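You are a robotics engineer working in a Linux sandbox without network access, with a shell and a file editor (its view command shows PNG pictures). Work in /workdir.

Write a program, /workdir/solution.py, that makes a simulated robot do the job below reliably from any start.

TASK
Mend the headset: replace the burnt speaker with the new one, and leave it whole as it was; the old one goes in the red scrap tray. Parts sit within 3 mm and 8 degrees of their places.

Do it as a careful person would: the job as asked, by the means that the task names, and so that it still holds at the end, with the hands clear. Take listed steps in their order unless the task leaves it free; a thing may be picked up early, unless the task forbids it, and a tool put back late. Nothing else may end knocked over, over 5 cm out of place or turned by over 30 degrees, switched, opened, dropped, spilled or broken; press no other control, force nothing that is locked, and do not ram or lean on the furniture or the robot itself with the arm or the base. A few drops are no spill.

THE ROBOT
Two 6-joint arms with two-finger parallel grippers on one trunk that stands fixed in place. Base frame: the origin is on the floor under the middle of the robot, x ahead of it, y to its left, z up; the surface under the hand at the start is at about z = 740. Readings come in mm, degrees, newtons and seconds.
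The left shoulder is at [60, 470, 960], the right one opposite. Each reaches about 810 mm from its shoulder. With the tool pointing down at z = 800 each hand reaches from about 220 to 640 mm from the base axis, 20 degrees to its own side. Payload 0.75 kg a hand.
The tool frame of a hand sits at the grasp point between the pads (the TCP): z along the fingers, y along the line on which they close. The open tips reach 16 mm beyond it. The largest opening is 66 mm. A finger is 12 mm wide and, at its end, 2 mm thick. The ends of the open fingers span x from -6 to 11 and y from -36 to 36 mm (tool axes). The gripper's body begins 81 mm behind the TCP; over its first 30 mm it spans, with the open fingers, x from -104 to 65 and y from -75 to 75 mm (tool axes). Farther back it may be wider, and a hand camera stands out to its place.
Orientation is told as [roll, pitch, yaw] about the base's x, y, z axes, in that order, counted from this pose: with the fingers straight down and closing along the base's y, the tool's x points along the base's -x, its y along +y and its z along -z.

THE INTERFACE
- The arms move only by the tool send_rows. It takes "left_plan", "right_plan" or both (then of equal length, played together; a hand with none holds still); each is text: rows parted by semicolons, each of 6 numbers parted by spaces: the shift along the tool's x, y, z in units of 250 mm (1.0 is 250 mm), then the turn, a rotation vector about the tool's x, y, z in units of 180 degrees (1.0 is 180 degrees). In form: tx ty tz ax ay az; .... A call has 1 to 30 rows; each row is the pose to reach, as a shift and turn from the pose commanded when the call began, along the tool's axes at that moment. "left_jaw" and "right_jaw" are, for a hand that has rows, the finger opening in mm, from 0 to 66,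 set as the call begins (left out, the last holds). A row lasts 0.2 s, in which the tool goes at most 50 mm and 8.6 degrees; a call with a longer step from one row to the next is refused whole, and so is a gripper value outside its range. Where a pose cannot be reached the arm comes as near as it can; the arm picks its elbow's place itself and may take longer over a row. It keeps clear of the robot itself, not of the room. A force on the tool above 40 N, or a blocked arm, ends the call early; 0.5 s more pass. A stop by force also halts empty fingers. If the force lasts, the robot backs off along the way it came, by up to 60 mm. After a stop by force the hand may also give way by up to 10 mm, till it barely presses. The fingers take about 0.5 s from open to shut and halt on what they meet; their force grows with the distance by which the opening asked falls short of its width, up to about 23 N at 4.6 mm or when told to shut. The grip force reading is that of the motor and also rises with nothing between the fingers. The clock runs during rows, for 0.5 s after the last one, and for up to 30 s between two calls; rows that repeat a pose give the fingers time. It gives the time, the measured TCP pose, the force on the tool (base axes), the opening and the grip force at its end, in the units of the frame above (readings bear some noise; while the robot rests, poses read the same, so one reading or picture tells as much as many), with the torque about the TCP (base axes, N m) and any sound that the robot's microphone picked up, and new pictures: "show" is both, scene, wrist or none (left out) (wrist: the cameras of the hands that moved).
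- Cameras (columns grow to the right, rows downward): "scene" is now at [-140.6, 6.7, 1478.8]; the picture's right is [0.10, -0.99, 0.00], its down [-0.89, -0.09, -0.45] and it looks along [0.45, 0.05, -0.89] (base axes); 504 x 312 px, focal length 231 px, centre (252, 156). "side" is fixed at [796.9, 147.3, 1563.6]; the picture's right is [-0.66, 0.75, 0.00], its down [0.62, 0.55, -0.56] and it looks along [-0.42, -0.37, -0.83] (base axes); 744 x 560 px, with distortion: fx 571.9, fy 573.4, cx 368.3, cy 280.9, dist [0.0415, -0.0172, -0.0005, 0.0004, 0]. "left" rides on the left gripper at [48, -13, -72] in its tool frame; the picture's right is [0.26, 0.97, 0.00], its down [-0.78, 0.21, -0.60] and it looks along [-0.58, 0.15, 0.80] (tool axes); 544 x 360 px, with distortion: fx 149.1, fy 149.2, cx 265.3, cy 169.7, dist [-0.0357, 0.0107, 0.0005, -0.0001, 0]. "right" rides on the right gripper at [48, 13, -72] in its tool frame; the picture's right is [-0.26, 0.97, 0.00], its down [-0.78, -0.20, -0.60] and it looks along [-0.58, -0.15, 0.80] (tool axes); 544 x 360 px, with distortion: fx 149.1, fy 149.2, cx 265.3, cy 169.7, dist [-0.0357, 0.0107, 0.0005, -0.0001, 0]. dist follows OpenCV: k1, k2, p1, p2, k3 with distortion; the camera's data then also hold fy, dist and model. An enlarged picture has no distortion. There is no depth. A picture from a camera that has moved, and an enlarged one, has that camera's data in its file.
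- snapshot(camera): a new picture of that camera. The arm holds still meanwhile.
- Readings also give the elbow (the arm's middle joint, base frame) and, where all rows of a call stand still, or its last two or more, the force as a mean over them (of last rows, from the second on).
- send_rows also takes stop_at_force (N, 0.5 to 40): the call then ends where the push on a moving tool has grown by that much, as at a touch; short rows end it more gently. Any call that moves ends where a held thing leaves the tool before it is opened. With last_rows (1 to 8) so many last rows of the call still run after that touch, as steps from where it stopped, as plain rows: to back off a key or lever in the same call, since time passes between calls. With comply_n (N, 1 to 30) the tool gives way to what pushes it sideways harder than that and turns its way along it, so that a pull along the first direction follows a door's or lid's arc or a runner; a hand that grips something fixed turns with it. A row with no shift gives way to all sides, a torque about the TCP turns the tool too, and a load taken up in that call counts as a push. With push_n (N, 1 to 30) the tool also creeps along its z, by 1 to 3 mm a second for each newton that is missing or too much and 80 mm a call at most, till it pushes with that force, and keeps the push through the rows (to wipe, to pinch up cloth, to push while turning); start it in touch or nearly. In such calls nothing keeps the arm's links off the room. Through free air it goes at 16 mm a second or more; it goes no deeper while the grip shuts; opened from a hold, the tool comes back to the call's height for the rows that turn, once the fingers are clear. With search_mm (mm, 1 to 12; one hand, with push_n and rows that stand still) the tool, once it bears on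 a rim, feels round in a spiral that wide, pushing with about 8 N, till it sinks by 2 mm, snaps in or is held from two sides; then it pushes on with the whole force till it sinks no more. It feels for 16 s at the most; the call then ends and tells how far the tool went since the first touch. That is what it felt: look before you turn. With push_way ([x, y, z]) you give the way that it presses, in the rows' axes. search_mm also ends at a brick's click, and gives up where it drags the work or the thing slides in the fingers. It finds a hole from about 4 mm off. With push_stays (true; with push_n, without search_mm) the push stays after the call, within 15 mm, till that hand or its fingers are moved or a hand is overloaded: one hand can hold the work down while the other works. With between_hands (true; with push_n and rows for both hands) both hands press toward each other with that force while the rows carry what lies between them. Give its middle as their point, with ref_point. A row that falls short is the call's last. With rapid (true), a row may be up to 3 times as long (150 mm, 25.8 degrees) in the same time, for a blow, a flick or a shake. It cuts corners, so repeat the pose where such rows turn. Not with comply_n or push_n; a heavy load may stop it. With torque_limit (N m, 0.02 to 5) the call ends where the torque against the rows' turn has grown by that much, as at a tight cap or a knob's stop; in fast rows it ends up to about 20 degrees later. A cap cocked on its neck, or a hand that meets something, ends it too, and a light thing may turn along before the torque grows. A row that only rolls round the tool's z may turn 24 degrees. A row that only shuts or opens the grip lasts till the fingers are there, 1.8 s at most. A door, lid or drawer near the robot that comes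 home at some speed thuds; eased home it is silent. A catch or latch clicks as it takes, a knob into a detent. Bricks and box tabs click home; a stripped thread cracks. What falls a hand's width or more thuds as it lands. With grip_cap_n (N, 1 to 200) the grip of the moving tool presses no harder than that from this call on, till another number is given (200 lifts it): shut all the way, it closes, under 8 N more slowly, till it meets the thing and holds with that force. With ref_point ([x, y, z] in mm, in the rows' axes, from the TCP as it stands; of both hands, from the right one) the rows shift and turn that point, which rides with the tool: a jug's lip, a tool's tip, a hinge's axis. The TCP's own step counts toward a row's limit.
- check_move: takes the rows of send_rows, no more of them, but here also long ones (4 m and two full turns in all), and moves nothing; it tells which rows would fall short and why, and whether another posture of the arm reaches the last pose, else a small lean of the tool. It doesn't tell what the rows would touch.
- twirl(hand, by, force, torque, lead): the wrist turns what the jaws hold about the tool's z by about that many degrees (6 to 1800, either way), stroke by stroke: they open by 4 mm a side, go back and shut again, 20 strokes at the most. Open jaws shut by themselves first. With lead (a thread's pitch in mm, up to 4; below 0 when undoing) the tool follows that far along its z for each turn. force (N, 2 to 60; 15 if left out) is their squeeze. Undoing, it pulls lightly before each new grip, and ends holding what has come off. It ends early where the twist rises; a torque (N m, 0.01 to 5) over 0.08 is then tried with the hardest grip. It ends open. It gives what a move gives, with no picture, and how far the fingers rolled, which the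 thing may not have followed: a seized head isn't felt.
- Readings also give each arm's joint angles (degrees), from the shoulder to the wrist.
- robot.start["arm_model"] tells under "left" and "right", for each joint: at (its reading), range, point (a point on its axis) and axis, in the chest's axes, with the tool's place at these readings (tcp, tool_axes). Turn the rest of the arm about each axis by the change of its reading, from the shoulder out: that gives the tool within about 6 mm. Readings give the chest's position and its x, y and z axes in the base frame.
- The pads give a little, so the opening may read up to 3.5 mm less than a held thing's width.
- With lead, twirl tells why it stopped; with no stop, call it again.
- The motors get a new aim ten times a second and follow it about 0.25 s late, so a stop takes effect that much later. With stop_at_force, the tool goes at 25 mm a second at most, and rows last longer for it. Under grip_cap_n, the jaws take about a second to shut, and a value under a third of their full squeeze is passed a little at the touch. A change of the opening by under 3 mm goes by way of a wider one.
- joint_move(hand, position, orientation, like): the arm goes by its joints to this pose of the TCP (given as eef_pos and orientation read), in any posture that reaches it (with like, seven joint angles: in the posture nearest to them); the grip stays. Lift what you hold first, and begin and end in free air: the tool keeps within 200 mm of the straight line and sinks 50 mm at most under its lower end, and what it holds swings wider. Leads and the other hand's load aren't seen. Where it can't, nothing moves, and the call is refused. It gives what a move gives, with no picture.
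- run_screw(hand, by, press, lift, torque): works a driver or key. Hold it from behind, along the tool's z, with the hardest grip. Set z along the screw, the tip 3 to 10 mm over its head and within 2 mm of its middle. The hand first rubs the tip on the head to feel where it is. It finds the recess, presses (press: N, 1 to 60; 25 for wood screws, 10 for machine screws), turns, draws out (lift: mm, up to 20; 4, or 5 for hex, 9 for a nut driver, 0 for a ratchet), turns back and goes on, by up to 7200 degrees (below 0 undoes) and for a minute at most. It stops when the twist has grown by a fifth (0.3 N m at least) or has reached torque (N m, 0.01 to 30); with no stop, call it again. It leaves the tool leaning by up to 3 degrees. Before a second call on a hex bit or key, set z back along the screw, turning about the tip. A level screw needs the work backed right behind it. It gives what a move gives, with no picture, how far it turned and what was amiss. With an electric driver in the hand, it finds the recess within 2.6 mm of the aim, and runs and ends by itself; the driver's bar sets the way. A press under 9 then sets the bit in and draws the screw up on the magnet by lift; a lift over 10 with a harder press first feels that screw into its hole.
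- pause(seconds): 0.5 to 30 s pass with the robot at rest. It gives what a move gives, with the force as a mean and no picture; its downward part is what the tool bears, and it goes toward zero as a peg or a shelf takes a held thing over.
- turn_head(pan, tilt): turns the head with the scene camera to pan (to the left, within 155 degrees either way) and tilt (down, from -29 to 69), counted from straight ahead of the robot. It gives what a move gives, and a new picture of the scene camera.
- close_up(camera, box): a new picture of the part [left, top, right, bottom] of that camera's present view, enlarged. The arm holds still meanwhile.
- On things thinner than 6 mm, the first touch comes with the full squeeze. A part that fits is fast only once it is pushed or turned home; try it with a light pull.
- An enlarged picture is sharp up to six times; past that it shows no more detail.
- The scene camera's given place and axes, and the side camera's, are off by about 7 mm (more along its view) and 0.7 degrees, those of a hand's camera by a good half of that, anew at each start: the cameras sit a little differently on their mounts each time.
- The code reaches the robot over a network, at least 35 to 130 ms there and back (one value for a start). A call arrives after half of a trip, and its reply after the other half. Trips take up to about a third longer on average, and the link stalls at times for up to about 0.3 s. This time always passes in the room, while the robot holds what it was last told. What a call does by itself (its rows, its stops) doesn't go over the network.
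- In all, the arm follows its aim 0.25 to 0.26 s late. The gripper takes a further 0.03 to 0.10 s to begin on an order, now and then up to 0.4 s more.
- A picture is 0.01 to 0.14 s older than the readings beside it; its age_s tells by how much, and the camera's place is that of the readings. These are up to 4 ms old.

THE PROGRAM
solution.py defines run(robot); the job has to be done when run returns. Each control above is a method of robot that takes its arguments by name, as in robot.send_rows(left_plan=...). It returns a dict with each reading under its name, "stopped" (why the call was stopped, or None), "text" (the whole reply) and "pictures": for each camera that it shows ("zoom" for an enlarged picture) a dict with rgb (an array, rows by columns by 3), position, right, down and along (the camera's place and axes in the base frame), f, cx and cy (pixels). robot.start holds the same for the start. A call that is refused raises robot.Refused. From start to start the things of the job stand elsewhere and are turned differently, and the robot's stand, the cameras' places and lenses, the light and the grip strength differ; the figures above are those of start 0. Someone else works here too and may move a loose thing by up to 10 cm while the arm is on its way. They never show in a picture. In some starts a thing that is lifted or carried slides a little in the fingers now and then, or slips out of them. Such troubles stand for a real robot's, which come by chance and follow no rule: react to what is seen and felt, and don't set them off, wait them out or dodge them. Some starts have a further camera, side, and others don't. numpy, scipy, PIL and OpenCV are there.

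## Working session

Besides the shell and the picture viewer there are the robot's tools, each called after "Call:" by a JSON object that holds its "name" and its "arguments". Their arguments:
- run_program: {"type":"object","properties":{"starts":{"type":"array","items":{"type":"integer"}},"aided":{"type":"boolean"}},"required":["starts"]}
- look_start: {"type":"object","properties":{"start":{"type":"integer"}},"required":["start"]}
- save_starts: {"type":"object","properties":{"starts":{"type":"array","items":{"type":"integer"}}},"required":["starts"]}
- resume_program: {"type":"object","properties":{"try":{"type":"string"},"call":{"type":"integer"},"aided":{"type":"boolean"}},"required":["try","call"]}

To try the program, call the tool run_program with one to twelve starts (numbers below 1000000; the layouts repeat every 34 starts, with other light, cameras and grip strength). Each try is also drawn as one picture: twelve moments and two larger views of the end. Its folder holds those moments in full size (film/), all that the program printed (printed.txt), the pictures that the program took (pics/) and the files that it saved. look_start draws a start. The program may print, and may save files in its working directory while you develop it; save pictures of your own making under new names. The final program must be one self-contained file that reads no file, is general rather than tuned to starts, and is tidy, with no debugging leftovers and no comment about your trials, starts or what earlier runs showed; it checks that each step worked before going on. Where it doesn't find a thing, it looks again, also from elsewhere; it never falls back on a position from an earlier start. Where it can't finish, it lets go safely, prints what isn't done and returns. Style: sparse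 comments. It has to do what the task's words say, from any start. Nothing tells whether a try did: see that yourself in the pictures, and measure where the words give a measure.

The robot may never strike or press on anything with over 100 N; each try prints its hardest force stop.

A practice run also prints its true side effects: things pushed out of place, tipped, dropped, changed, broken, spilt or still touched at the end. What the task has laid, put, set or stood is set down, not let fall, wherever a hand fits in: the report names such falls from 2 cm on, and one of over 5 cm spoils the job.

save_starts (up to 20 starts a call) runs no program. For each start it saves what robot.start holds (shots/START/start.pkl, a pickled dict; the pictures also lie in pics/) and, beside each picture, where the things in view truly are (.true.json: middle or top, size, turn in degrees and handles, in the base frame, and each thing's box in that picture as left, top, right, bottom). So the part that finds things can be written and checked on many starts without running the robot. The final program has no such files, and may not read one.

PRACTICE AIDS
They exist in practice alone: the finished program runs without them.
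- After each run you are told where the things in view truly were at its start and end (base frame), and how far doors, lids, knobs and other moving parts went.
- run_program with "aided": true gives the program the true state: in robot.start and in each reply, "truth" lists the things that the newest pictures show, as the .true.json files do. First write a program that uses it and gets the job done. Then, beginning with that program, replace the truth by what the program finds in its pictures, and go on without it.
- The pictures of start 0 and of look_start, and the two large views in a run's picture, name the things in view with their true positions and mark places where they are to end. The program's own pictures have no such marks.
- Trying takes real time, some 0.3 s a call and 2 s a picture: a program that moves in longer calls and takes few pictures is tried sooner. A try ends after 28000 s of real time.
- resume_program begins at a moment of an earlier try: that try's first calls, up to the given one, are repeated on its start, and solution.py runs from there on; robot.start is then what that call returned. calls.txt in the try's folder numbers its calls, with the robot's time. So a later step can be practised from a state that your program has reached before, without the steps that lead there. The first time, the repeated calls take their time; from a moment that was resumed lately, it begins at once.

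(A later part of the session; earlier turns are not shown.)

```bash
cd /workdir && wc -l src/*.py && cat src/a_base.py src/b_board.py
```

```text
  257 src/a_base.py
  119 src/b_board.py
  269 src/c_hand.py
  182 src/d_parts.py
  104 src/e_plan.py
  692 src/f_job.py
 1623 total
"""Mend a headset: open the dead cup, swap its speaker and build the cup up again.

All places are in the board's frame (mm): the origin lies under the middle of the dead cup, x points to the
headband and z is the height over the floor. The hand cameras tell where the fingers truly are in that frame.
"""
import collections
import copy
import itertools

import cv2
import numpy as np
from scipy.ndimage import gaussian_filter1d
from scipy.spatial.transform import Rotation

UP = np.array([0., 0., 1.])
DOWN = np.diag([-1., 1., -1.])
BOARD_Z = 751.
TABLE_Z = 740.
BOARD_RGB = np.array([90., 129., 150.])
Pose = collections.namedtuple('Pose', 'p R')
HERE = Pose(np.zeros(3), np.eye(3))


class Trouble(Exception):
    pass


# ---------------------------------------------------------------- geometry

def vec(*v):
    return np.array(v, float)


def norm(v):
    return float(np.linalg.norm(v))


def unit(v):
    return v / (np.linalg.norm(v, axis=-1, keepdims=True) + 1e-12)


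def rot(degrees):
    return cv2.Rodrigues(np.radians(np.asarray(degrees, float)))[0]


def rotvec(R):
    return Rotation.from_matrix(R).as_rotvec(degrees=True)


def heading(angle):
    return vec(np.cos(np.radians(angle)), np.sin(np.radians(angle)), 0)


def bearing(v):
    return float(np.degrees(np.arctan2(v[1], v[0])))


def wrap(angle, period=360.):
    return (angle + period / 2) % period - period / 2


def angle_between(a, b):
    return float(np.degrees(np.arctan2(norm(np.cross(a, b)), a @ b)))


def swing(a, b):
    """The least rotation that takes direction a to direction b."""
    return rot(unit(np.cross(a, b)) * angle_between(a, b))


def level(R):
    """The tilt that this orientation has, and the yaw that is left."""
    tilt = swing(UP, R[:, 2])
    return tilt, bearing((tilt.T @ R)[:, 0])


def compose(a, b):
    return Pose(a.p + a.R @ b.p, a.R @ b.R)


def inverse(a):
    return Pose(-a.R.T @ a.p, a.R.T)


def shifted(pose, step):
    return Pose(pose.p + pose.R @ step, pose.R)


def tool(yaw, lean=0.):
    """Fingers down, the camera looking toward yaw, the tips leaning that way by lean."""
    return rot([0, 0, yaw]) @ rot([0, -lean, 0]) @ DOWN


def orthonormal(M):
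    u, _, v = np.linalg.svd(np.asarray(M, float))
    return u @ v


def jacobian(fun, x, step=1e-3):
    r = fun(x)
    return r, np.stack([(fun(x + d) - r) / step for d in np.eye(len(x)) * step], -1)


def robust_fit(fun, x, mean, info, scale, sigma=1., rounds=5):
    """Gauss-Newton with Cauchy weights and a Gaussian prior; gives the estimate and its information."""
    for _ in range(rounds):
        r, J = jacobian(fun, x)
        w = 1 / (1 + (r / scale) ** 2) / sigma ** 2
        H = J.T * w @ J + info
        x = x - np.linalg.solve(H, J.T * w @ r + info @ (x - mean))
    return x, H


# ---------------------------------------------------------------- pictures

class View:
    """A picture with its camera; p and R place the camera in whatever frame is in use."""

    def __init__(self, pic, gain=None):
        rgb = np.asarray(pic['rgb'])[..., :3].astype(np.float32)
        if gain is None:
            board = rgb[is_board(rgb)]
            gain = BOARD_RGB / np.median(board, 0) if len(board) > 2000 else np.ones(3)
        self.gain, self.rgb = gain, rgb * np.float32(gain)
        self.size = vec(self.rgb.shape[1], self.rgb.shape[0])
        self.f = vec(pic['f'], pic.get('fy', pic['f']))
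        self.c = vec(pic['cx'], pic['cy'])
        self.dist = np.array(pic.get('dist', np.zeros(5)), float)
        self.p = np.array(pic['position'], float)
        self.R = orthonormal(np.transpose([pic['right'], pic['down'], pic['along']]))
        self.free = np.ones(self.rgb.shape[:2], np.float32)
        self.blurred = {}

    def tones(self, blur):
        if blur not in self.blurred:
            self.blurred[blur] = np.log((cv2.GaussianBlur(self.rgb, (0, 0), blur) if blur else self.rgb) + 20)
        return self.blurred[blur]

    def scale(self, P):
        """Pixels per millimetre there."""
        return self.f[0] / max((P - self.p) @ self.R[:, 2], 30)

    def at(self, p, R):
        other = copy.copy(self)
        other.p, other.R = p, R
        return other

    def within(self, pose):
        return self.at(pose.R.T @ (self.p - pose.p), pose.R.T @ self.R)

    def pixel(self, c):
        depth = np.maximum(c[..., 2], np.hypot(c[..., 0], c[..., 1]) / 3 + 1e-6)
        x, y = c[..., 0] / depth, c[..., 1] / depth
        k1, k2, p1, p2, k3 = self.dist
        r = x * x + y * y
        g = 1 + r * (k1 + r * (k2 + r * k3))
        u = x * g + 2 * p1 * x * y + p2 * (r + 2 * x * x)
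        v = y * g + p1 * (r + 2 * y * y) + 2 * p2 * x * y
        return np.stack([u, v], -1) * self.f + self.c

    def project(self, P):
        return self.pixel((P - self.p) @ self.R)

    def rays(self, uv):
        K = np.array([[self.f[0], 0, self.c[0]], [0, self.f[1], self.c[1]], [0, 0, 1]])
        xy = cv2.undistortPoints(np.array(uv, float).reshape(-1, 1, 2), K, self.dist).reshape(-1, 2)
        return unit(np.c_[xy, np.ones(len(xy))] @ self.R.T)

    def on_plane(self, uv, z):
        d = self.rays(uv)
        return self.p + d * ((z - self.p[2]) / d[:, 2])[:, None]

    def shows(self, uv):
        return (sample(self.free, uv) > .99) & (uv > 3).all(-1) & (uv < self.size - 4).all(-1)

    def box(self, P):
        """The part of the picture to enlarge for these points."""
        uv = self.project(P)
        half = np.clip(((np.ptp(uv, axis=0) / 2 + 3) / self.size).max(), 1 / 12, .5) * self.size
        middle = np.clip((uv.min(0) + uv.max(0)) / 2, half, self.size - half)
        return [int(round(v)) for v in np.r_[middle - half, middle + half]]

    def cover(self, points, margin=2):
        """Mark the outline of these points as hidden."""
        hull = cv2.convexHull(self.project(points).round().astype(np.int32))
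        cv2.fillConvexPoly(self.free, hull, 0)
        cv2.polylines(self.free, [hull], True, 0, 2 * margin + 1)

    def normals(self, edges):
        uv = self.project(edges[:, 0])
        along = self.project(edges[:, 0] + .1 * edges[:, 1]) - uv
        out = self.project(edges[:, 0] + .1 * edges[:, 2]) - uv
        n = unit(np.c_[along[:, 1], -along[:, 0]])
        return uv, n * np.where((n * out).sum(1) < 0, -1, 1)[:, None]


def sample(image, uv):
    xy = np.asarray(uv, np.float32).reshape(-1, 2)
    grid = np.resize(xy, (len(xy) // 1024 + 1, min(len(xy) + 1, 1024), 2))
    out = cv2.remap(image, grid, None, cv2.INTER_LINEAR, borderMode=cv2.BORDER_REPLICATE)
    return out.reshape((-1,) + image.shape[2:])[:len(xy)].reshape(np.shape(uv)[:-1] + image.shape[2:])


def contrast(drop, tints):
    """A drop in colour along each edge's tint; without a tint any change counts."""
    return np.where(tints.any(-1), (drop * tints).sum(-1), np.sqrt((drop * drop).mean(-1)))


def find_steps(image, uv, n, span, blur=1., tints=None):
    """Where the image drops most along each normal, and by how much."""
    t = np.arange(-span - 3 * blur, span + 3 * blur + .01, .5)
    across = np.c_[-n[:, 1], n[:, 0]]
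    line = uv[:, None] + n[:, None] * t[None, :, None]
    profile = sum(sample(image, line + k * across[:, None]) for k in (-1, 0, 1)) / 3
    drop = -gaussian_filter1d(profile, 2 * blur, axis=1, order=1, mode='nearest') * 5 * blur
    if tints is not None:
        drop = contrast(drop, tints[:, None])
    peak = np.zeros_like(drop)
    peak[:, 1:-1] = drop[:, 1:-1] * ((drop[:, 1:-1] >= drop[:, :-2]) & (drop[:, 1:-1] > drop[:, 2:]))
    peak = peak.clip(0) * (abs(t) <= span)
    k = (peak * np.exp(-.5 * (t / span) ** 2)).argmax(1).clip(1, len(t) - 2)
    i = np.arange(len(k))
    a, b, c = drop[i, k - 1], drop[i, k], drop[i, k + 1]
    shift = t[k] + (.25 * (a - c) / np.minimum(a - 2 * b + c, -1e-6)).clip(-.5, .5)
    return uv + n * shift[:, None], peak[i, k]


# Edges are arrays [point, direction along, direction out of the side where the image is higher].

def segment(a, b, out, count):
    a, b = vec(*a), vec(*b)
    t = (np.arange(count)[:, None] + .5) / count
    return np.stack(np.broadcast_arrays(a + (b - a) * t, unit(b - a), vec(*out)), 1)


def rectangle(middle, size, yaw, counts, sign=1):
    R, parts = rot([0, 0, yaw]), []
    for k, count in enumerate(counts):
        out, along = R[:, k], R[:, 1 - k] * (size[1 - k] / 2 - 2)
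        for s in (-1, 1):
            mid = vec(*middle) + s * out * size[k] / 2
            parts.append(segment(mid - along, mid + along, sign * s * out, count))
    return np.concatenate(parts)


def circle(middle, radius, count, sign=1):
    a = np.arange(count) * 2 * np.pi / count
    u = np.c_[np.cos(a), np.sin(a), 0 * a]
    return np.stack([u * radius + middle, np.cross(UP, u), sign * u], 1)


def blueness(rgb):
    return rgb[..., 2] - rgb[..., 0]


def is_board(rgb):
    return (blueness(rgb) > .22 * rgb[..., 2]) & (rgb[..., 2] > 40) & (rgb[..., 1] > rgb[..., 0])


# ---------------------------------------------------------------- the board

BOARD_MIDDLE = vec(29, -18, BOARD_Z)
BOARD_SIZE = vec(290, 600)
LABEL = vec(-65.94, -1.29, BOARD_Z + .2)
RACK = vec(134.4, 116.3, 763.3)
OTHER_CUP = vec(0, -138, 0)
FLAT_EDGES = np.concatenate([rectangle(BOARD_MIDDLE, BOARD_SIZE, 0, (100, 50)),
                             rectangle(LABEL, (17.5, 63), 1.92, (20, 6), -1)])
# Things that stand in the way are upright cylinders: x, y, radius and top.
HEADSET = np.array([(0, 0, 50, 760), (0, -138, 50, 795), (48, 0, 12, 772), (48, -138, 12, 772)]
                   + [(x, -69 + s * y, 16, 793) for s in (-1, 1)
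                      for x, y in ((76, 69), (96, 68), (116, 62), (134, 52), (149, 38), (159, 21), (163, 0))], float)
RACK_BLOCKS = np.array([(RACK[0], RACK[1] + y, 13, RACK[2]) for y in range(-60, 61, 10)])


def hidden(P, eye, blocks):
    """Which of these points the cylinders hide from the eye."""
    P = P[:, None]
    sight = (eye - P)[..., :2] * ((blocks[:, 3] - P[..., 2]) / (eye[2] - P[..., 2])).clip(0)[..., None]
    away = blocks[:, :2] - P[..., :2]
    t = ((away * sight).sum(-1) / ((sight * sight).sum(-1) + 1e-6)).clip(0, 1)
    return (np.linalg.norm(away - sight * t[..., None], axis=-1) < blocks[:, 2] + 2).any(1)


def board_edges(view, blocks):
    """The edges in sight: those of the board and its label, and the outline of the rack."""
    rack = rectangle(RACK, (22.6, 143.6), 0, (24, 4))
    facing = ((view.p - rack[:, 0]) * rack[:, 2]).sum(1) > 0
    rack[facing, 0] += .5 * rack[facing, 2] + UP * (BOARD_Z - RACK[2])
    return [edges[~hidden(edges[:, 0], view.p, things) & view.shows(view.project(edges[:, 0]))]
            for edges, things in ((FLAT_EDGES, np.r_[blocks, RACK_BLOCKS]), (rack, blocks))]


def match_board(view, blocks, span):
    """Pair the board's edges with the picture: their points, where they were seen, and the normals."""
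    found = []
    for edges, is_rack in zip(board_edges(view, blocks), (False, True)):
        uv, n = view.normals(edges)
        seen, drop = find_steps(view.rgb[..., 0].copy() if is_rack else blueness(view.rgb), uv, n, span)
        inside, outside = sample(view.rgb, seen - 3 * n), sample(view.rgb, seen + 3 * n)
        ok = (drop > 12) & view.shows(seen)
        if is_rack:
            ok &= (inside[:, 0] > 80) & (inside[:, 2] < 1.15 * inside[:, 0]) & is_board(outside)
        else:
            ok &= is_board(inside) & (blueness(outside) < .5 * blueness(inside))
        found.append((edges[ok, 0], seen[ok], n[ok]))
    return [np.concatenate(part) for part in zip(*found)]


def fit_board(place, blocks, x, mean, info, spans):
    """Fit x so that the view place(x) shows the board; gives x, its information and how many edges agree."""
    for span in spans:
        P, seen, n = match_board(place(x), blocks, span)
        if len(P) < 12:
            return mean, info, 0

        def miss(y):
            return ((place(y).project(P) - seen) * n).sum(1)
        x, H = robust_fit(miss, x, mean, info, span / 5, max(.8, span / 3), 4)
    return x, H, int((abs(miss(x)) < .6).sum())


def search_board(place, blocks, mean, cov):
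    """Like fit_board, from a poor guess."""
    view = place(mean)
    image = cv2.GaussianBlur(is_board(view.rgb).astype(np.float32), (0, 0), 3)
    edges = board_edges(view, blocks)[0][::2]
    if len(edges) < 6:
        return mean, np.linalg.inv(cov), 0
    uv, n = view.normals(edges)
    _, J = jacobian(lambda y: place(y).project(edges[:, 0]), mean)
    steps = np.random.default_rng(0).multivariate_normal(0 * mean, cov, 2500)
    steps[0] = 0
    uv = uv + np.einsum('pij,tj->tpi', J, steps)
    score = ((sample(image, uv - 5 * n) - sample(image, uv + 5 * n)) * view.shows(uv)).sum(1)
    fits = [fit_board(place, blocks, mean + steps[k], mean, np.linalg.inv(cov), (14, 9, 5, 3, 2))
            for k in np.argsort(-score)[:5]]
    return max(fits, key=lambda fit: fit[2])


def overhead(view, middle, half, z, scale=1.):
    """The plane at height z as seen from above, where it is seen, and the place of each of its pixels."""
    xs, ys = (np.arange(-h, h, 1 / scale) + m for h, m in zip(half, middle))
    P = np.stack(np.broadcast_arrays(xs[:, None], ys[None], z), -1)
    uv = view.project(P)
    return sample(view.rgb, uv), view.shows(uv), P


def find_board(view):
    """The board's frame in the robot's, and the head's view in the board's frame; or None."""
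    rgb, seen, P = overhead(view, (450, 0), (450, 700), BOARD_Z, .5)
    blue = cv2.morphologyEx((is_board(rgb) & seen).astype(np.uint8), cv2.MORPH_OPEN, np.ones((3, 3)))
    for bridge in (1, 9, 17, 29):
        joined = cv2.morphologyEx(blue, cv2.MORPH_CLOSE, np.ones((bridge, bridge)))
        _, labels, stats, _ = cv2.connectedComponentsWithStats(joined)
        if len(stats) < 2:
            return None
        inside = labels == 1 + stats[1:, cv2.CC_STAT_AREA].argmax()
        middle, size, yaw = cv2.minAreaRect(P[inside][:, :2].astype(np.float32))
        if abs(np.sort(size) - BOARD_SIZE).max() > 60:
            continue
        fits = []
        for turn in (0, 180):
            R0 = rot([0, 0, yaw + turn + 90 * (size[0] > size[1])])
            p0 = vec(*middle, BOARD_Z) - R0 @ BOARD_MIDDLE

            def place(x):
                R = rot([0, 0, x[2]]) @ R0
                return view.at(R.T @ (view.p + x[3:6] - p0 - vec(x[0], x[1], 0)), R.T @ rot(x[6:]) @ view.R)
            doubt = vec(15, 15, 2, 5, 5, 5, .5, .5, .5)
            x, _, agree = search_board(place, HEADSET, np.zeros(9), np.diag(doubt ** 2))
            fits.append((agree, p0 + vec(x[0], x[1], 0), rot([0, 0, x[2]]) @ R0, place(x)))
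        agree, origin, axes, placed = max(fits, key=lambda fit: fit[0])
        if agree > 120:
            return Pose(origin, axes), placed
    return None
```

```bash
cd /workdir && cat src/c_hand.py
```

```text
# ---------------------------------------------------------------- the arms

JOINTS = [0, 1, 3, 4, 5, 6]
SAG = vec(0, 1.27, .43, 0, .04, .03)
PLAY = vec(.12, .93, .38, .12, .17, .1)
STILL = vec(.04, .05, .1, .12, .12, .15)
STIFFNESS = vec(43, 265, 227, 78, 37, 10.4)
TIP = vec(4.2, 0, 16)
ARM, WRIST = 606., 216.
FINGER = [np.array(hull, float) for hull in (
    [(4.9, 0, 0), (-4.9, 0, 0), (4.9, 2, 0), (-4.9, 2, 0), (15, 26, -53), (16, 5, -54), (-25, 5, -56), (-24, 26, -54)],
    [(15, 6, -52), (15, 24, -53), (21, 5, -61), (23, 27, -61), (23, 6, -68), (23, 27, -70), (-28, 5, -59),
     (-23, 14, -103)],
    [(17, 11, -73), (17, 23, -65), (-23, 11, -72), (24, 5, -93), (7, 39, -93), (-25, 4, -96), (-25, 4, -59)])]


def on_finger(points, side, gap):
    return np.array(points, float) * (1, side, 1) + (0, side * gap / 2, 0)


def finger_edges(gap, camera_y):
    parts = []
    for s in (-1, 1):
        a, b, c, d, e = on_finger([(5.31, 2.91, -2), (8.94, 10.7, -20), (4.88, 0, 0), (-4.85, 0, 0), (-12, 1.9, -20)],
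                                  s, gap)
        parts.append(segment(a, b, (1, s, .3), 20))
        if gap / 2 - s * camera_y > 8:
            parts += [segment(c, d, (0, -s, 0), 12)[2:-2], segment(d, e, (0, -s, 0), 20)[2:]]
    return np.concatenate(parts)


class Hand:
    """An arm with soft, sticky joints. Its poses are those of the point between the fingertips."""

    def __init__(self, robot, side):
        self.robot, self.side = robot, side
        start = robot.start
        model = start['arm_model'][side]
        self.zero = np.array(model['at'])[JOINTS]
        self.points = np.array(model['point'])[JOINTS] + start['chest position']
        self.axes = unit(np.array(model['axis'])[JOINTS])
        self.limits = np.array(model['range'])[JOINTS]
        self.tcp = np.array(model['tcp']) + start['chest position'], orthonormal(np.transpose(model['tool_axes']))
        self.board = HERE
        self.error = np.zeros(9)
        self.cov = np.diag(vec(1.5, 1.5, 2.5, 2.5, 3, 2.5, 10, 10, 6) ** 2)
        # A joint rests at its command plus its sag, less its play in the way it last moved.
        self.sag = SAG
        self.heard, self.out, self.known = '', True, False
        self.read(start)
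        p, R, _ = self.chain(self.q)
        self.lens = View(start['pictures'][side])
        self.told = R.T @ (self.lens.p - p), R.T @ self.lens.R
        self.mount, self.gain = (self.told[0] - TIP, self.told[1]), self.lens.gain
        self.command = self.landed = self.q_seen = self.q

    def chain(self, q):
        R, t, axes, points = np.eye(3), np.zeros(3), [], []
        for axis, point, angle in zip(self.axes, self.points, q - self.zero):
            axes.append(R @ axis)
            points.append(R @ point + t)
            turn = rot(axis * angle)
            t, R = t + R @ (point - turn @ point), R @ turn
        p = R @ self.tcp[0] + t
        J = np.r_[np.radians(np.cross(axes, p - np.array(points))).T, np.transpose(axes)]
        return p, R @ self.tcp[1], J

    def read(self, reply):
        self.reply = reply
        self.gap = reply[self.side + '_finger_gap']
        self.heard += ' '.join(line for line in reply.get('text', '').split('\n') if line.startswith('heard'))
        q = np.array(reply[self.side + '_joint angles'])[JOINTS]
        R = Rotation.from_euler('xyz', reply[self.side + '_orientation'], degrees=True).as_matrix() @ DOWN
        self.sense(q, reply[self.side + '_eef_pos'], R)

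    def sense(self, q, p, R):
        p0, R0, J = self.chain(q)
        self.q = q + np.linalg.solve(J.T @ J + 1e-3 * np.eye(6), J.T @ np.r_[p - p0, rotvec(R @ R0.T)])

    def pose(self, q=None, error=None):
        error = self.error if error is None else error
        p, R, _ = self.chain((self.q if q is None else q) + error[:6])
        origin, axes = self.board
        return Pose(axes.T @ (p + R @ TIP + error[6:] - origin), axes.T @ R)

    def shoulder(self):
        origin, axes = self.board
        return axes.T @ (self.points[1] - origin)

    def solve(self, p, R):
        """The joint readings at which the fingertips are there, or None."""
        origin, axes = self.board
        R = axes @ R
        p = axes @ p + origin - self.error[6:] - R @ TIP
        for q in (self.q + self.error[:6], vec(*self.zero[:5], 0)):
            for _ in range(40):
                p0, R0, J = self.chain(q)
                miss = np.r_[p - p0, rotvec(R @ R0.T)]
                if abs(miss).max() < 1e-3:
                    q = wrap(q - self.error[:6])
                    inside = (q > self.limits[:, 0] + 3).all() and (q < self.limits[:, 1] - 3).all()
                    if inside and q[2] > 17 and abs(q[3]) < 100 and q[4] > 10:
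                        return q
                    break
                step = np.linalg.solve(J.T @ J + 1e-4 * np.eye(6), J.T @ miss)
                q = q + step * min(1, 15 / abs(step).max())
                q[2] = max(q[2], 13 + self.error[2])
        return None

    def reach(self, p, R):
        """Like solve, but the tool may lean a little toward or away from the shoulder to get there."""
        across = np.cross(unit((p - self.shoulder()) * (1, 1, 0)), UP)
        for lean in (0, 2, -2, 4, -4, 7, -7, 11, -11, 16, -16, 22):
            q = self.solve(p, rot(lean * across) @ R)
            if q is not None:
                return q
        raise Trouble('the %s arm cannot reach %s' % (self.side, p.round()))

    def drive(self, command):
        p, R, _ = self.chain(command)
        angles = Rotation.from_matrix(R @ DOWN).as_euler('xyz', degrees=True)
        try:
            reply = self.robot.joint_move(hand=self.side, position=p.tolist(), orientation=angles.tolist(),
                                          like=np.insert(command, 2, 0).tolist())
        except self.robot.Refused:
            p0, R0, _ = self.chain(self.command)
            row = np.r_[R0.T @ (p - p0) / 250, rotvec(R0.T @ R) / 180]
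            count = int(max(norm(row[:3]) / .1, norm(row[3:]) / .04)) + 1
            if count > 30:
                raise Trouble('the %s arm finds no way' % self.side)
            reply = self.rows(np.outer(np.arange(1, count + 1) / count, row))
        self.read(reply)
        self.command, self.landed = self.q - self.sag if reply['stopped'] else command, self.q

    def rows(self, rows, **options):
        options[self.side + '_plan'] = '; '.join(' '.join('%.6f' % v for v in row) for row in rows)
        return self.robot.send_rows(**options)

    def grip(self, gap, force=None, rows=4):
        options = {self.side + '_jaw': float(np.clip(gap, 0, 66))}
        if force:
            options['grip_cap_n'] = force
        self.read(self.rows(np.zeros((rows, 6)), **options))

    def go(self, p, R, force=None, straight=False):
        """Move the fingertips there, leading each joint by its lag.

        With a force (on the fingertips, upward) the joints' yield to it is made up for; without, the lag is learnt.
        A straight move first takes up the joints' play.
        """
        q, start = self.reach(p, R), self.q
        way = np.sign(q - start) * (abs(q - start) > STILL)
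        lead = way * PLAY - self.sag
        if force:
            J = self.chain(q + self.error[:6])[2]
            lead = lead - J[2] * force * np.degrees(1) ** 2 / 1000 / STIFFNESS
        if straight and abs(start + lead - self.command)[:3].max() > .6:
            self.drive(start + lead - .2 * way * PLAY)
        self.drive(q + lead)
        if force is None and not self.reply['stopped'] and abs(q - start).max() < 8:
            self.sag = self.sag + .15 * (self.q - q).clip(-.5, .5) * (abs(self.q - start) > .2)
        return self.pose().p - p

    def glide(self, step):
        """Shift the command but keep its turn, since a new turn jolts the fingertips by a millimetre or two."""
        command = self.command
        p, R = self.pose(command).p + step, self.chain(command)[1]
        for _ in range(4):
            _, R0, J = self.chain(command)
            miss = np.r_[self.board.R @ (p - self.pose(command).p), rotvec(R @ R0.T)]
            command = command + np.linalg.solve(J, miss)
        # The shoulder has the most play, which is taken up if it is not leading already.
        way = np.sign(command[1] - self.command[1])
        slack = PLAY[1] - way * (self.command + self.sag - self.landed)[1]
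        command[1] += way * slack * (slack > .65)
        self.drive(command)

    def slant(self, p, R):
        """A way up from this pose along which every joint keeps its direction, and so follows without play."""
        outward, q = unit((p - self.shoulder()) * (1, 1, 0)), self.solve(p, R)
        J = self.chain((self.q if q is None else q) + self.error[:6])[2]
        up, out = (np.linalg.solve(J, np.r_[self.board.R @ way, 0, 0, 0])[1] for way in (UP, outward))
        return UP + min(.25, .3 * abs(up / out)) * outward + .25 * np.cross(UP, outward)

    def picture(self, box=None):
        """A picture in the frame of the fingertips."""
        if box is None:
            reply = self.robot.snapshot(camera=self.side)
        else:
            reply = self.robot.close_up(camera=self.side, box=[int(round(v)) for v in box])
        view = View(reply['pictures'][self.side]) if box is None else View(reply['pictures']['zoom'], self.gain)
        self.gain = view.gain
        R = view.R @ self.told[1].T
        self.sense(self.q, view.p - R @ self.told[0], R)
        view.p, view.R = self.mount
        for side in (-1, 1):
            for hull in FINGER:
                view.cover(on_finger(hull, side, self.gap))
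        if box is None:
            view.free[int(.88 * view.size[1]):] = 0
        return view

    def calibrate(self):
        """Find the camera's place from the outline of the fingers."""
        middle = self.lens.at(*self.mount).project(vec(0, 0, -8))
        shots = []
        for gap in (18, 40, 66):
            self.grip(gap)
            shots.append((self.picture(np.r_[middle - (105, 65), middle + (105, 75)]), self.gap))
        p0, R0 = self.mount
        grid = np.stack(np.meshgrid(*[np.arange(-16, 16.1, 1.6)] * 3), -1).reshape(-1, 3)
        score = 0
        for view, gap in shots:
            dark = cv2.GaussianBlur(-np.log(view.rgb.max(2) + 20), (0, 0), 3)
            edges = finger_edges(gap, p0[1])[::2]
            n = view.normals(edges)[1]
            uv = view.project(edges[None, :, 0] - grid[:, None])
            score = score + (sample(dark, uv - 4 * n) - sample(dark, uv + 4 * n)).clip(-1, .6).sum(1)
        x = np.r_[grid[score.argmax()], 0, 0, 0]
        for span in (8, 5, 3, 2):
            pairs = []
            for view, gap in shots:
                edges = finger_edges(gap, p0[1] + x[1])
                uv, n = view.at(p0 + x[:3], rot(x[3:]) @ R0).normals(edges)
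                seen, drop = find_steps(-view.rgb.mean(2), uv, n, span)
                ok = (drop > 12) & (uv > 3).all(1) & (uv < view.size - 4).all(1)
                pairs.append((view, edges[ok, 0], seen[ok], n[ok]))

            def miss(y):
                return np.concatenate([((view.at(p0 + y[:3], rot(y[3:]) @ R0).project(P) - seen) * n).sum(1)
                                       for view, P, seen, n in pairs])
            x, _ = robust_fit(miss, x, 0 * x, np.diag(vec(8, 8, 8, .35, .35, .35) ** -2), span / 4)
        self.mount = p0 + x[:3], rot(x[3:]) @ R0
        return (abs(miss(x)) < .6).sum() > 150

    def in_board(self, view, error=None):
        p, R = self.pose(error=error)
        return view.at(p + R @ self.mount[0], R @ self.mount[1])

    def look(self, blocks, load=None):
        """Take a picture and correct the hand's pose by the board in it; gives the view in the board's frame."""
        view = self.picture()
        if load is not None:
            view.cover(load)
        way = abs(self.q - self.q_seen)
        drift = np.r_[.05 + .1 * np.minimum(way, 1) + .008 * way, [.15 + .02 * way[:3].max()] * 3]
        self.cov, self.q_seen = self.cov + np.diag(drift ** 2), self.q.copy()

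        def place(x):
            return self.in_board(view, x)

        def share(x, H, agree):
            return agree / max(sum(map(len, board_edges(place(x), blocks))), 50 if self.known else 170)
        found = fit_board(place, blocks, self.error, self.error, np.linalg.inv(self.cov), (7, 4, 2.5, 2))
        if share(*found) < .65 or not self.known:
            wide = self.cov + np.diag(vec(.3, .3, .5, .5, .5, .5, 1, 1, 1) ** 2)
            other = search_board(place, blocks, self.error, wide)
            if other[2] > found[2] + 5:
                found = other
        self.agree = share(*found)
        if self.agree > (.45 if self.known else .6):
            self.error, self.cov, self.known = found[0], np.linalg.inv(found[1]), True
        return place(self.error)

    def zoom(self, P):
        """An enlarged picture of these points, in the board's frame."""
        return self.in_board(self.picture(self.in_board(self.lens).box(P)))
```

```bash
cd /workdir && cat src/d_parts.py src/e_plan.py
```

```text
# ---------------------------------------------------------------- the look of the parts

ANY, DARK, RED, ORANGE, BLUE = (0, 0, 0), (0, 0, -1), (1, -1, 0), (1, 0, -1), (0, -2, 2)
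SPOKES = circle(0, 1, 72)[:, 0]
CORNERS = 23. * np.array([(1, 1, 0), (-1, 1, 0), (-1, -1, 0), (1, -1, 0)])
RACK_HOLES = np.outer((-60, -20, 20, 60), (0, 1, 0))
GRILLE = np.array([n * heading(90 + 360 * k / n) for n in (6, 12, 18) for k in range(n)])
PIN_GRIP = 6.
Solid = collections.namedtuple('Solid', 'profile tint hollow middle', defaults=(ANY, False, np.zeros(3)))
Lines = collections.namedtuple('Lines', 'edges tint', defaults=(ANY,))
Circles = collections.namedtuple('Circles', 'radius z middles tint', defaults=(np.zeros((1, 3)), ANY))

# A shape lists turned solids (corners r, z about the part's middle) and circles on them, the upper ones first.
ARC = SPOKES[:19:2, :2]
CUSHION = np.r_[(ARC ** .64 * (8.15, 14) + (35.85, -1))[2:], ARC ** .72 * (-8.15, 13) + (35.85, 0), [(43.8, 4)]]
PAD = [Solid(CUSHION, ANY, True),
       Solid(np.concatenate([CUSHION] + [ARC ** .5 * (s, -12.5) + (35.85, -.5) for s in (-8.15, 8.15)]), ANY, True)]
PAD_ON_CUP = [Solid(np.r_[CUSHION, [(27.5, .5)]], ANY, True)]
SCREEN = [Solid([(27.5, 3.5), (27.5, -3.3)], RED)]
GASKET = [Solid([(23, 3.5), (22.9, -3.6), (16.5, 2.5), (16.5, 3.4)], ORANGE, True)]
SPEAKER = [Circles(7.55, 6.6), Circles(17.4, 7), Solid([(18.2, 6.55), (20, 5.3), (19.9, -.9)])]
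PIN, HELD_PIN = ([Circles(3.82, z + 9.4), Solid([(3.85, z + 9.4), (4.45, z + 8.6), (4.42, z + .5)]),
                  Solid([(1.95, z + .5), (1.9, z - 7.9), (1, z - 9.35)])] for z in (0, -PIN_GRIP))
PLATE = [Circles(1.33, 6, GRILLE), Solid([(25.25, 5.75), (25.5, -3.4)]), Circles(3, -3.45, CORNERS),
         Solid([(39.05, -3.75), (39.05, -5.6)], BLUE)]
RACK_TOP = [Circles(3.15, 0, RACK_HOLES), Circles(2.35, -1.2, RACK_HOLES, DARK),
            Lines(rectangle((0, 0, 0), (22, 142), 0, (100, 12)))]
CUP = [Circles(2.25, -.3, CORNERS), Circles(27.9, 0), Circles(41.25, 0)]


def pin_heads(middles):
    return [Circles(3.82, 9.4, middles)] + [PIN[1]._replace(middle=p) for p in middles]


def silhouette(solid, view):
    """The outline of a solid, seen in its own frame; it is then covered in the view."""
    profile, view = np.array(solid.profile, float), view.at(view.p - solid.middle, view.R)
    sight = profile @ (1, 1j) - (SPOKES @ view.p + 1j * view.p[2])[:, None]
    angle = np.angle(sight / sight.mean(1, keepdims=True)) * np.sign(view.p[2] - profile[:, 1].mean())
    edges, outlines = [], []
    for sign, corner in ((1, angle.argmax(1)), (-1, angle.argmin(1)))[:1 + solid.hollow]:
        line = (SPOKES * profile[corner, :1] + UP * profile[corner, 1:])[np.arange(-1, len(SPOKES))]
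        uv = view.project(line)
        way = np.r_[0, np.linalg.norm(np.diff(uv, axis=0), axis=1).cumsum()]
        count = int(np.clip(way[-1] / 5, 12, 80))
        at = (np.arange(count) + .5) * way[-1] / count
        P, ahead = (np.transpose([np.interp(at + d, way, c) for c in line.T]) for d in (0, .01))
        edge = np.stack([P + solid.middle, unit(ahead - P), sign * unit(P * (1, 1, 0))], 1)
        edges.append(edge[view.shows(view.project(P))])
        outlines.append(uv.round().astype(np.int32))
    cv2.fillPoly(view.free, outlines, 0)
    cv2.polylines(view.free, outlines, True, 0, 2)
    return np.concatenate(edges)


def trace(shape, view, pose, front=()):
    """The edges of a part that the parts in front leave in view (in its own frame), and their tints."""
    free = view.free.copy()
    for pieces, at in list(front) + [(shape, pose)]:
        found, local = [], view.within(at)
        local.free = free
        for piece in pieces:
            if isinstance(piece, Solid):
                edges = silhouette(piece, local)
            elif isinstance(piece, Lines):
                edges = piece.edges[local.shows(local.project(piece.edges[:, 0]))]
            else:
                count = int(np.clip(piece.radius * view.scale(at.p) * 1.2, 6, 72))
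                edges = np.tile(circle(UP * piece.z, piece.radius, count), (len(piece.middles), 1, 1))
                edges[:, 0] += np.repeat(piece.middles, count, 0)
                edges = edges[local.shows(local.project(edges[:, 0]))]
            found.append((edges, np.tile(vec(*piece.tint), (len(edges), 1))))
    return [np.concatenate(part) for part in zip(*found)]


def moved(pose, x):
    return Pose(pose.p + x[:3], rot(x[3:]) @ pose.R)


def scan(shape, view, pose, steps, grain, front=()):
    """How well the picture matches the part after each of these small moves."""
    edges, tints = trace(shape, view, pose, front)
    if len(edges) < 10:
        return np.zeros(len(steps))
    keep = np.linspace(0, len(edges) - 1, min(len(edges), 120)).astype(int)
    n = view.within(pose).normals(edges[keep])[1]
    uv, J = jacobian(lambda x: view.within(moved(pose, x)).project(edges[keep, 0]), np.zeros(6))
    uv = uv + np.moveaxis(J @ steps.T, -1, 0)
    blur = max(.7, .4 * grain * view.scale(pose.p))
    image = view.tones(round(blur * 2) / 2)
    drop = contrast(sample(image, uv - 1.3 * blur * n) - sample(image, uv + 1.3 * blur * n), tints[keep])
    return (np.tanh(drop / .25) * view.shows(uv)).sum(1) / max(len(keep), 30)


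def settle(shape, view, pose, doubt, x, front=()):
    """Fit a part to the picture from the move x on; gives its pose and the share of its edges that were found."""
    info, scale = np.diag(doubt ** -2), view.scale(pose.p)
    for span in np.maximum(vec(1.6, 1, .6, .4) * scale, 1.5):
        edges, tints = trace(shape, view, moved(pose, x), front)
        if len(edges) < 15:
            return pose, 0.
        uv, n = view.within(moved(pose, x)).normals(edges)
        seen, drop = find_steps(view.tones(0), uv, n, span, max(1, span / 6), tints)
        ok = (drop > .06) & view.shows(seen)
        if ok.sum() < 8:
            return pose, 0.

        def miss(y):
            return ((view.within(moved(pose, y)).project(edges[ok, 0]) - seen[ok]) * n[ok]).sum(1)
        x, _ = robust_fit(miss, x, 0 * x, info, span / 3, max(.5, span / 5) * np.sqrt(ok.sum() / 20), 3)
    return moved(pose, x), (abs(miss(x)) < max(.8, .25 * scale)).sum() / len(edges)


def grid(reach, grain):
    axes = [np.linspace(-r, r, 2 * int(round(r / g)) + 1) * (r > g / 2) for r, g in zip(reach, grain)]
    return np.stack(np.meshgrid(*axes), -1).reshape(-1, len(reach))


def peaks(steps, score, count, apart):
    for _ in range(count):
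        best = steps[score.argmax()]
        yield best
        score = np.where(np.linalg.norm(steps - best, axis=1) < apart, -1, score)


def fit(shape, view, pose, doubt, front=(), grain=None):
    """Like settle, from a guess that is off by up to twice the doubt (mm and degrees)."""
    doubt = vec(*doubt)
    side = max(1., doubt[:2].max() / 3)
    steps = grid(2 * doubt, grain or (side, side, 4, 90, 90, 4))
    score = scan(shape, view, pose, steps, side, front) - .005 * ((steps / doubt) ** 2).sum(1)
    fits = []
    for x in peaks(steps, score, 3, 2.5 * side):
        fits.append(settle(shape, view, pose, doubt, x, front))
        if fits[-1][1] > .85:
            break
    return max(fits, key=lambda result: result[1])


def ground(P):
    return np.where((abs(P[..., :2] - BOARD_MIDDLE[:2]) < BOARD_SIZE / 2).all(-1), BOARD_Z, TABLE_Z)


def resting(P, height):
    """The ways in which a part may lie there: flat, or tipped over the board's edge."""
    yield Pose(vec(P[0], P[1], ground(P) + height / 2), np.eye(3))
    out = abs(P[:2] - BOARD_MIDDLE[:2]) - BOARD_SIZE / 2
    if -20 < out.max() < 35:
        k = out.argmax()
        axis = np.cross(UP, np.eye(3)[k] * np.sign(P[k] - BOARD_MIDDLE[k]))
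        for tilt in (18, 38):
            yield Pose(vec(P[0], P[1], TABLE_Z + height / 2 + tilt / 6), rot(axis * tilt))


def search(shape, view, poses):
    """Where the picture may show the part, within 20 mm of these poses, with the share of its edges found there."""
    steps, found = grid((20, 20, 0, 0, 0, 0), (2.5,) * 6), []
    for pose in poses:
        if view.shows(view.project(pose.p)) and view.scale(pose.p) > .45:
            score = scan(shape, view, pose, steps, 2.5)
            found.append((score.max(), moved(pose, steps[score.argmax()])))
    found.sort(key=lambda result: -result[0])
    return [fit(shape, view, pose, (2.5, 2.5, 3, 8, 8, .1)) for _, pose in found[:14]]


def find_tray(view, middle, half):
    """The middle of the tray's floor and how sure that is."""
    rgb, seen, P = overhead(view, middle, np.add(half, 50), BOARD_Z + 9, .5)
    votes = np.where(rgb[..., 0] > 1.7 * rgb[..., 1:].max(-1) + 25, 1, -1) * seen.astype(np.float32)
    offsets, best = grid((66, 66), (2, 2)), (0, None)
    for yaw in range(0, 90, 10):
        square = abs(offsets @ rot([0, 0, yaw])[:2, :2]).max(1).reshape(67, 67)
        kernel = ((square < 44) * 1. - ((square > 48) & (square < 58))).astype(np.float32)
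        score = cv2.filter2D(votes, -1, kernel / abs(kernel).sum(), borderType=cv2.BORDER_CONSTANT)
        if score.max() > best[0]:
            best = score.max(), P.reshape(-1, 3)[score.argmax()]
    if best[0] < .4:
        return None, 0
    floor = ground(best[1]) + 4
    return view.on_plane(view.project(best[1]), floor + 5)[0] - 5 * UP, best[0]


# ---------------------------------------------------------------- choosing a grip

class Part:
    """A part of the headset. Its pose is that of its middle, which seat counts from the cup's face.

    It goes in by depth. The fingers open to opening, and take it with their tips hold over its middle.
    """

    def __init__(self, name, shape, radius, height, seat, depth, width, opening, hold, snaps=False, spins=False, tone=0):
        self.name, self.shape, self.radius, self.height, self.seat, self.depth = name, shape, radius, height, seat, depth
        self.width, self.opening, self.hold = width, opening, hold
        self.snaps, self.spins, self.tone = snaps, spins, tone
        self.pose, self.where = Pose(UP * CUP_Z + seat, np.eye(3)), 'cup'

    def rim(self, pose=None, margin=0):
        p, R = pose or self.pose
        return np.concatenate([SPOKES[::6] * (self.radius + margin) + UP * s * self.height / 2
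                               for s in (-1, 1)]) @ R.T + p

    def block(self):
        return [*self.pose.p[:2], self.radius, self.rim()[:, 2].max()]


CUP_Z = 767.
YAWS = np.arange(0, 360, 10)
LEANS = np.arange(-24, 37, 4)
Grip = collections.namedtuple('Grip', 'cost hand held turn')


def hand_points(gap):
    points = [(65, y, -88) for y in (-30, 0, 30)] + [(-104, y, -97) for y in (-40, 0, 40)]
    points += [(x, y, -97) for x in (-30, 30) for y in (-75, 75)]
    for d in (0, 3, 6, 9, 14, 22, 32, 44, 56):
        section = [(4.9 + .2 * d, 0), (-4.9 - .36 * d, 0), (0, 0), (4.9 + .2 * d, 2 + .44 * d),
                   (-4.9 - .36 * d, 2 + .44 * d), (0, 2 + .44 * d)]
        points += [(x, s * (gap / 2 + y), -d) for x, y in section for s in (-1, 1)]
    return np.array(points, float)


def holds(part):
    """Ways to hold a level part: the fingertips' places and turns about its middle (kind by yaw), and their costs."""
    is_pin = part.shape is PIN
    sides = (-36, 36) if part.shape is PAD else (0,)
    p, R, cost = [], [], []
    for lean, side, ahead in itertools.product(LEANS, sides, (-3, -1.5, 0, 1.5, 3, 4.5) if is_pin else (0,)):
        sin, cos = np.sin(np.radians(lean)), np.cos(np.radians(lean))
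        off_pad = abs(ahead * cos - 3 * sin) * is_pin
        if off_pad < 3.6:
            p.append(vec(ahead, side, part.hold + 3.5 * abs(sin) * (not is_pin)))
            R.append(tool(0, lean))
            cost.append(((lean - (16 if is_pin else 4)) / 14) ** 2 + (off_pad / 1.8) ** 2)
    turns = np.array([rot([0, 0, yaw]) for yaw in YAWS])
    return np.einsum('yij,kj->kyi', turns, p), np.einsum('yij,kjl->kyil', turns, R), np.array(cost)[:, None]


def crowding(part, p, R, blocks):
    """The cost of how near the hand comes to other things in these poses."""
    points = np.concatenate([hand_points(part.opening), hand_points(part.width)[12:40]])
    P = (p[..., None, :] + points @ np.swapaxes(R, -1, -2)).astype(np.float32)
    low = (P[..., 2] - ground(P)).min(-1)
    clear = np.full(p.shape[:-1], 9.)
    for x, y, radius, top in blocks[np.linalg.norm(blocks[:, :2] - p[0, 0, :2], axis=1) < blocks[:, 2] + 170]:
        gap = np.maximum(np.hypot(P[..., 0] - x, P[..., 1] - y) - radius, 2 * (P[..., 2] - top))
        clear = np.minimum(clear, gap.min(-1))
    return ((4 - clear).clip(0) / 1.7) ** 2 + 30 * (1 - clear).clip(0) + 30 * (.3 - low).clip(0)


def strain(hand, p, R):
    """The cost of these poses to the arm: a long reach, a wrist that is twisted far, or one that is hardly bent."""
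    arm = p - R[..., 2] * WRIST - hand.shoulder()
    reach = np.linalg.norm(arm, axis=-1)
    twist = np.degrees(np.arccos((unit(arm[..., :2]) * -unit(R[..., :2, 0])).sum(-1).clip(-1, 1)))
    pitch = np.arcsin(arm[..., 2:] / reach[..., None]) - np.arccos((reach[..., None] / ARM).clip(0, 1))
    forearm = unit(arm * (1, 1, 0)) * np.cos(pitch) + UP * np.sin(pitch)
    bend = np.degrees(np.arccos((forearm * R[..., 2]).sum(-1).clip(-1, 1)))
    return (((reach - 540).clip(0) / 18) ** 2 + 3 * (reach - 588).clip(0) + (twist / 90) ** 2 + (twist - 150).clip(0)
            + ((32 - bend).clip(0) / 6) ** 2)


def efforts(hands, part, pose, blocks):
    """For each hand, the cost of each hold on the part in this pose."""
    p, R, cost = holds(part)
    tilt = level(pose.R)[0]
    p, R = p @ tilt.T + pose.p, tilt @ R
    slant = np.degrees(np.arccos(-R[..., 2, 2].clip(-1, 1)))
    cost = cost / 2 + crowding(part, p, R, blocks) + ((slant - 25).clip(0) / 8) ** 2 + (8 * R[..., 2, 1]) ** 2
    return np.array([cost + strain(hand, p, R) for hand in hands])


def choose(hands, part, goal, here, there):
    """The cheapest grip that suits both ends of a carry, and the turn about the vertical between them."""
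    p, R, _ = holds(part)
    yaw = level(part.pose.R)[1]
    turns = wrap(YAWS) if part.spins else [wrap(level(goal.R)[1] - yaw)]
    total = np.stack([here + np.roll(there, -int(round(turn / 10)), -1) + abs(turn) / 120 for turn in turns], -1)
    for index in np.argsort(total, axis=None)[:60]:
        h, kind, k, t = np.unravel_index(index, total.shape)
        held = inverse(compose(Pose(np.zeros(3), rot([0, 0, -yaw])), Pose(p[kind, k], R[kind, k])))
        end = Pose(goal.p, level(goal.R)[0] @ rot([0, 0, yaw + turns[t]]))
        if all(hands[h].solve(*compose(pose, inverse(held))) is not None for pose in (part.pose, end)):
            return Grip(total[h, kind, k, t], hands[h], held, turns[t])
    return Grip(np.inf, None, None, 0)
```

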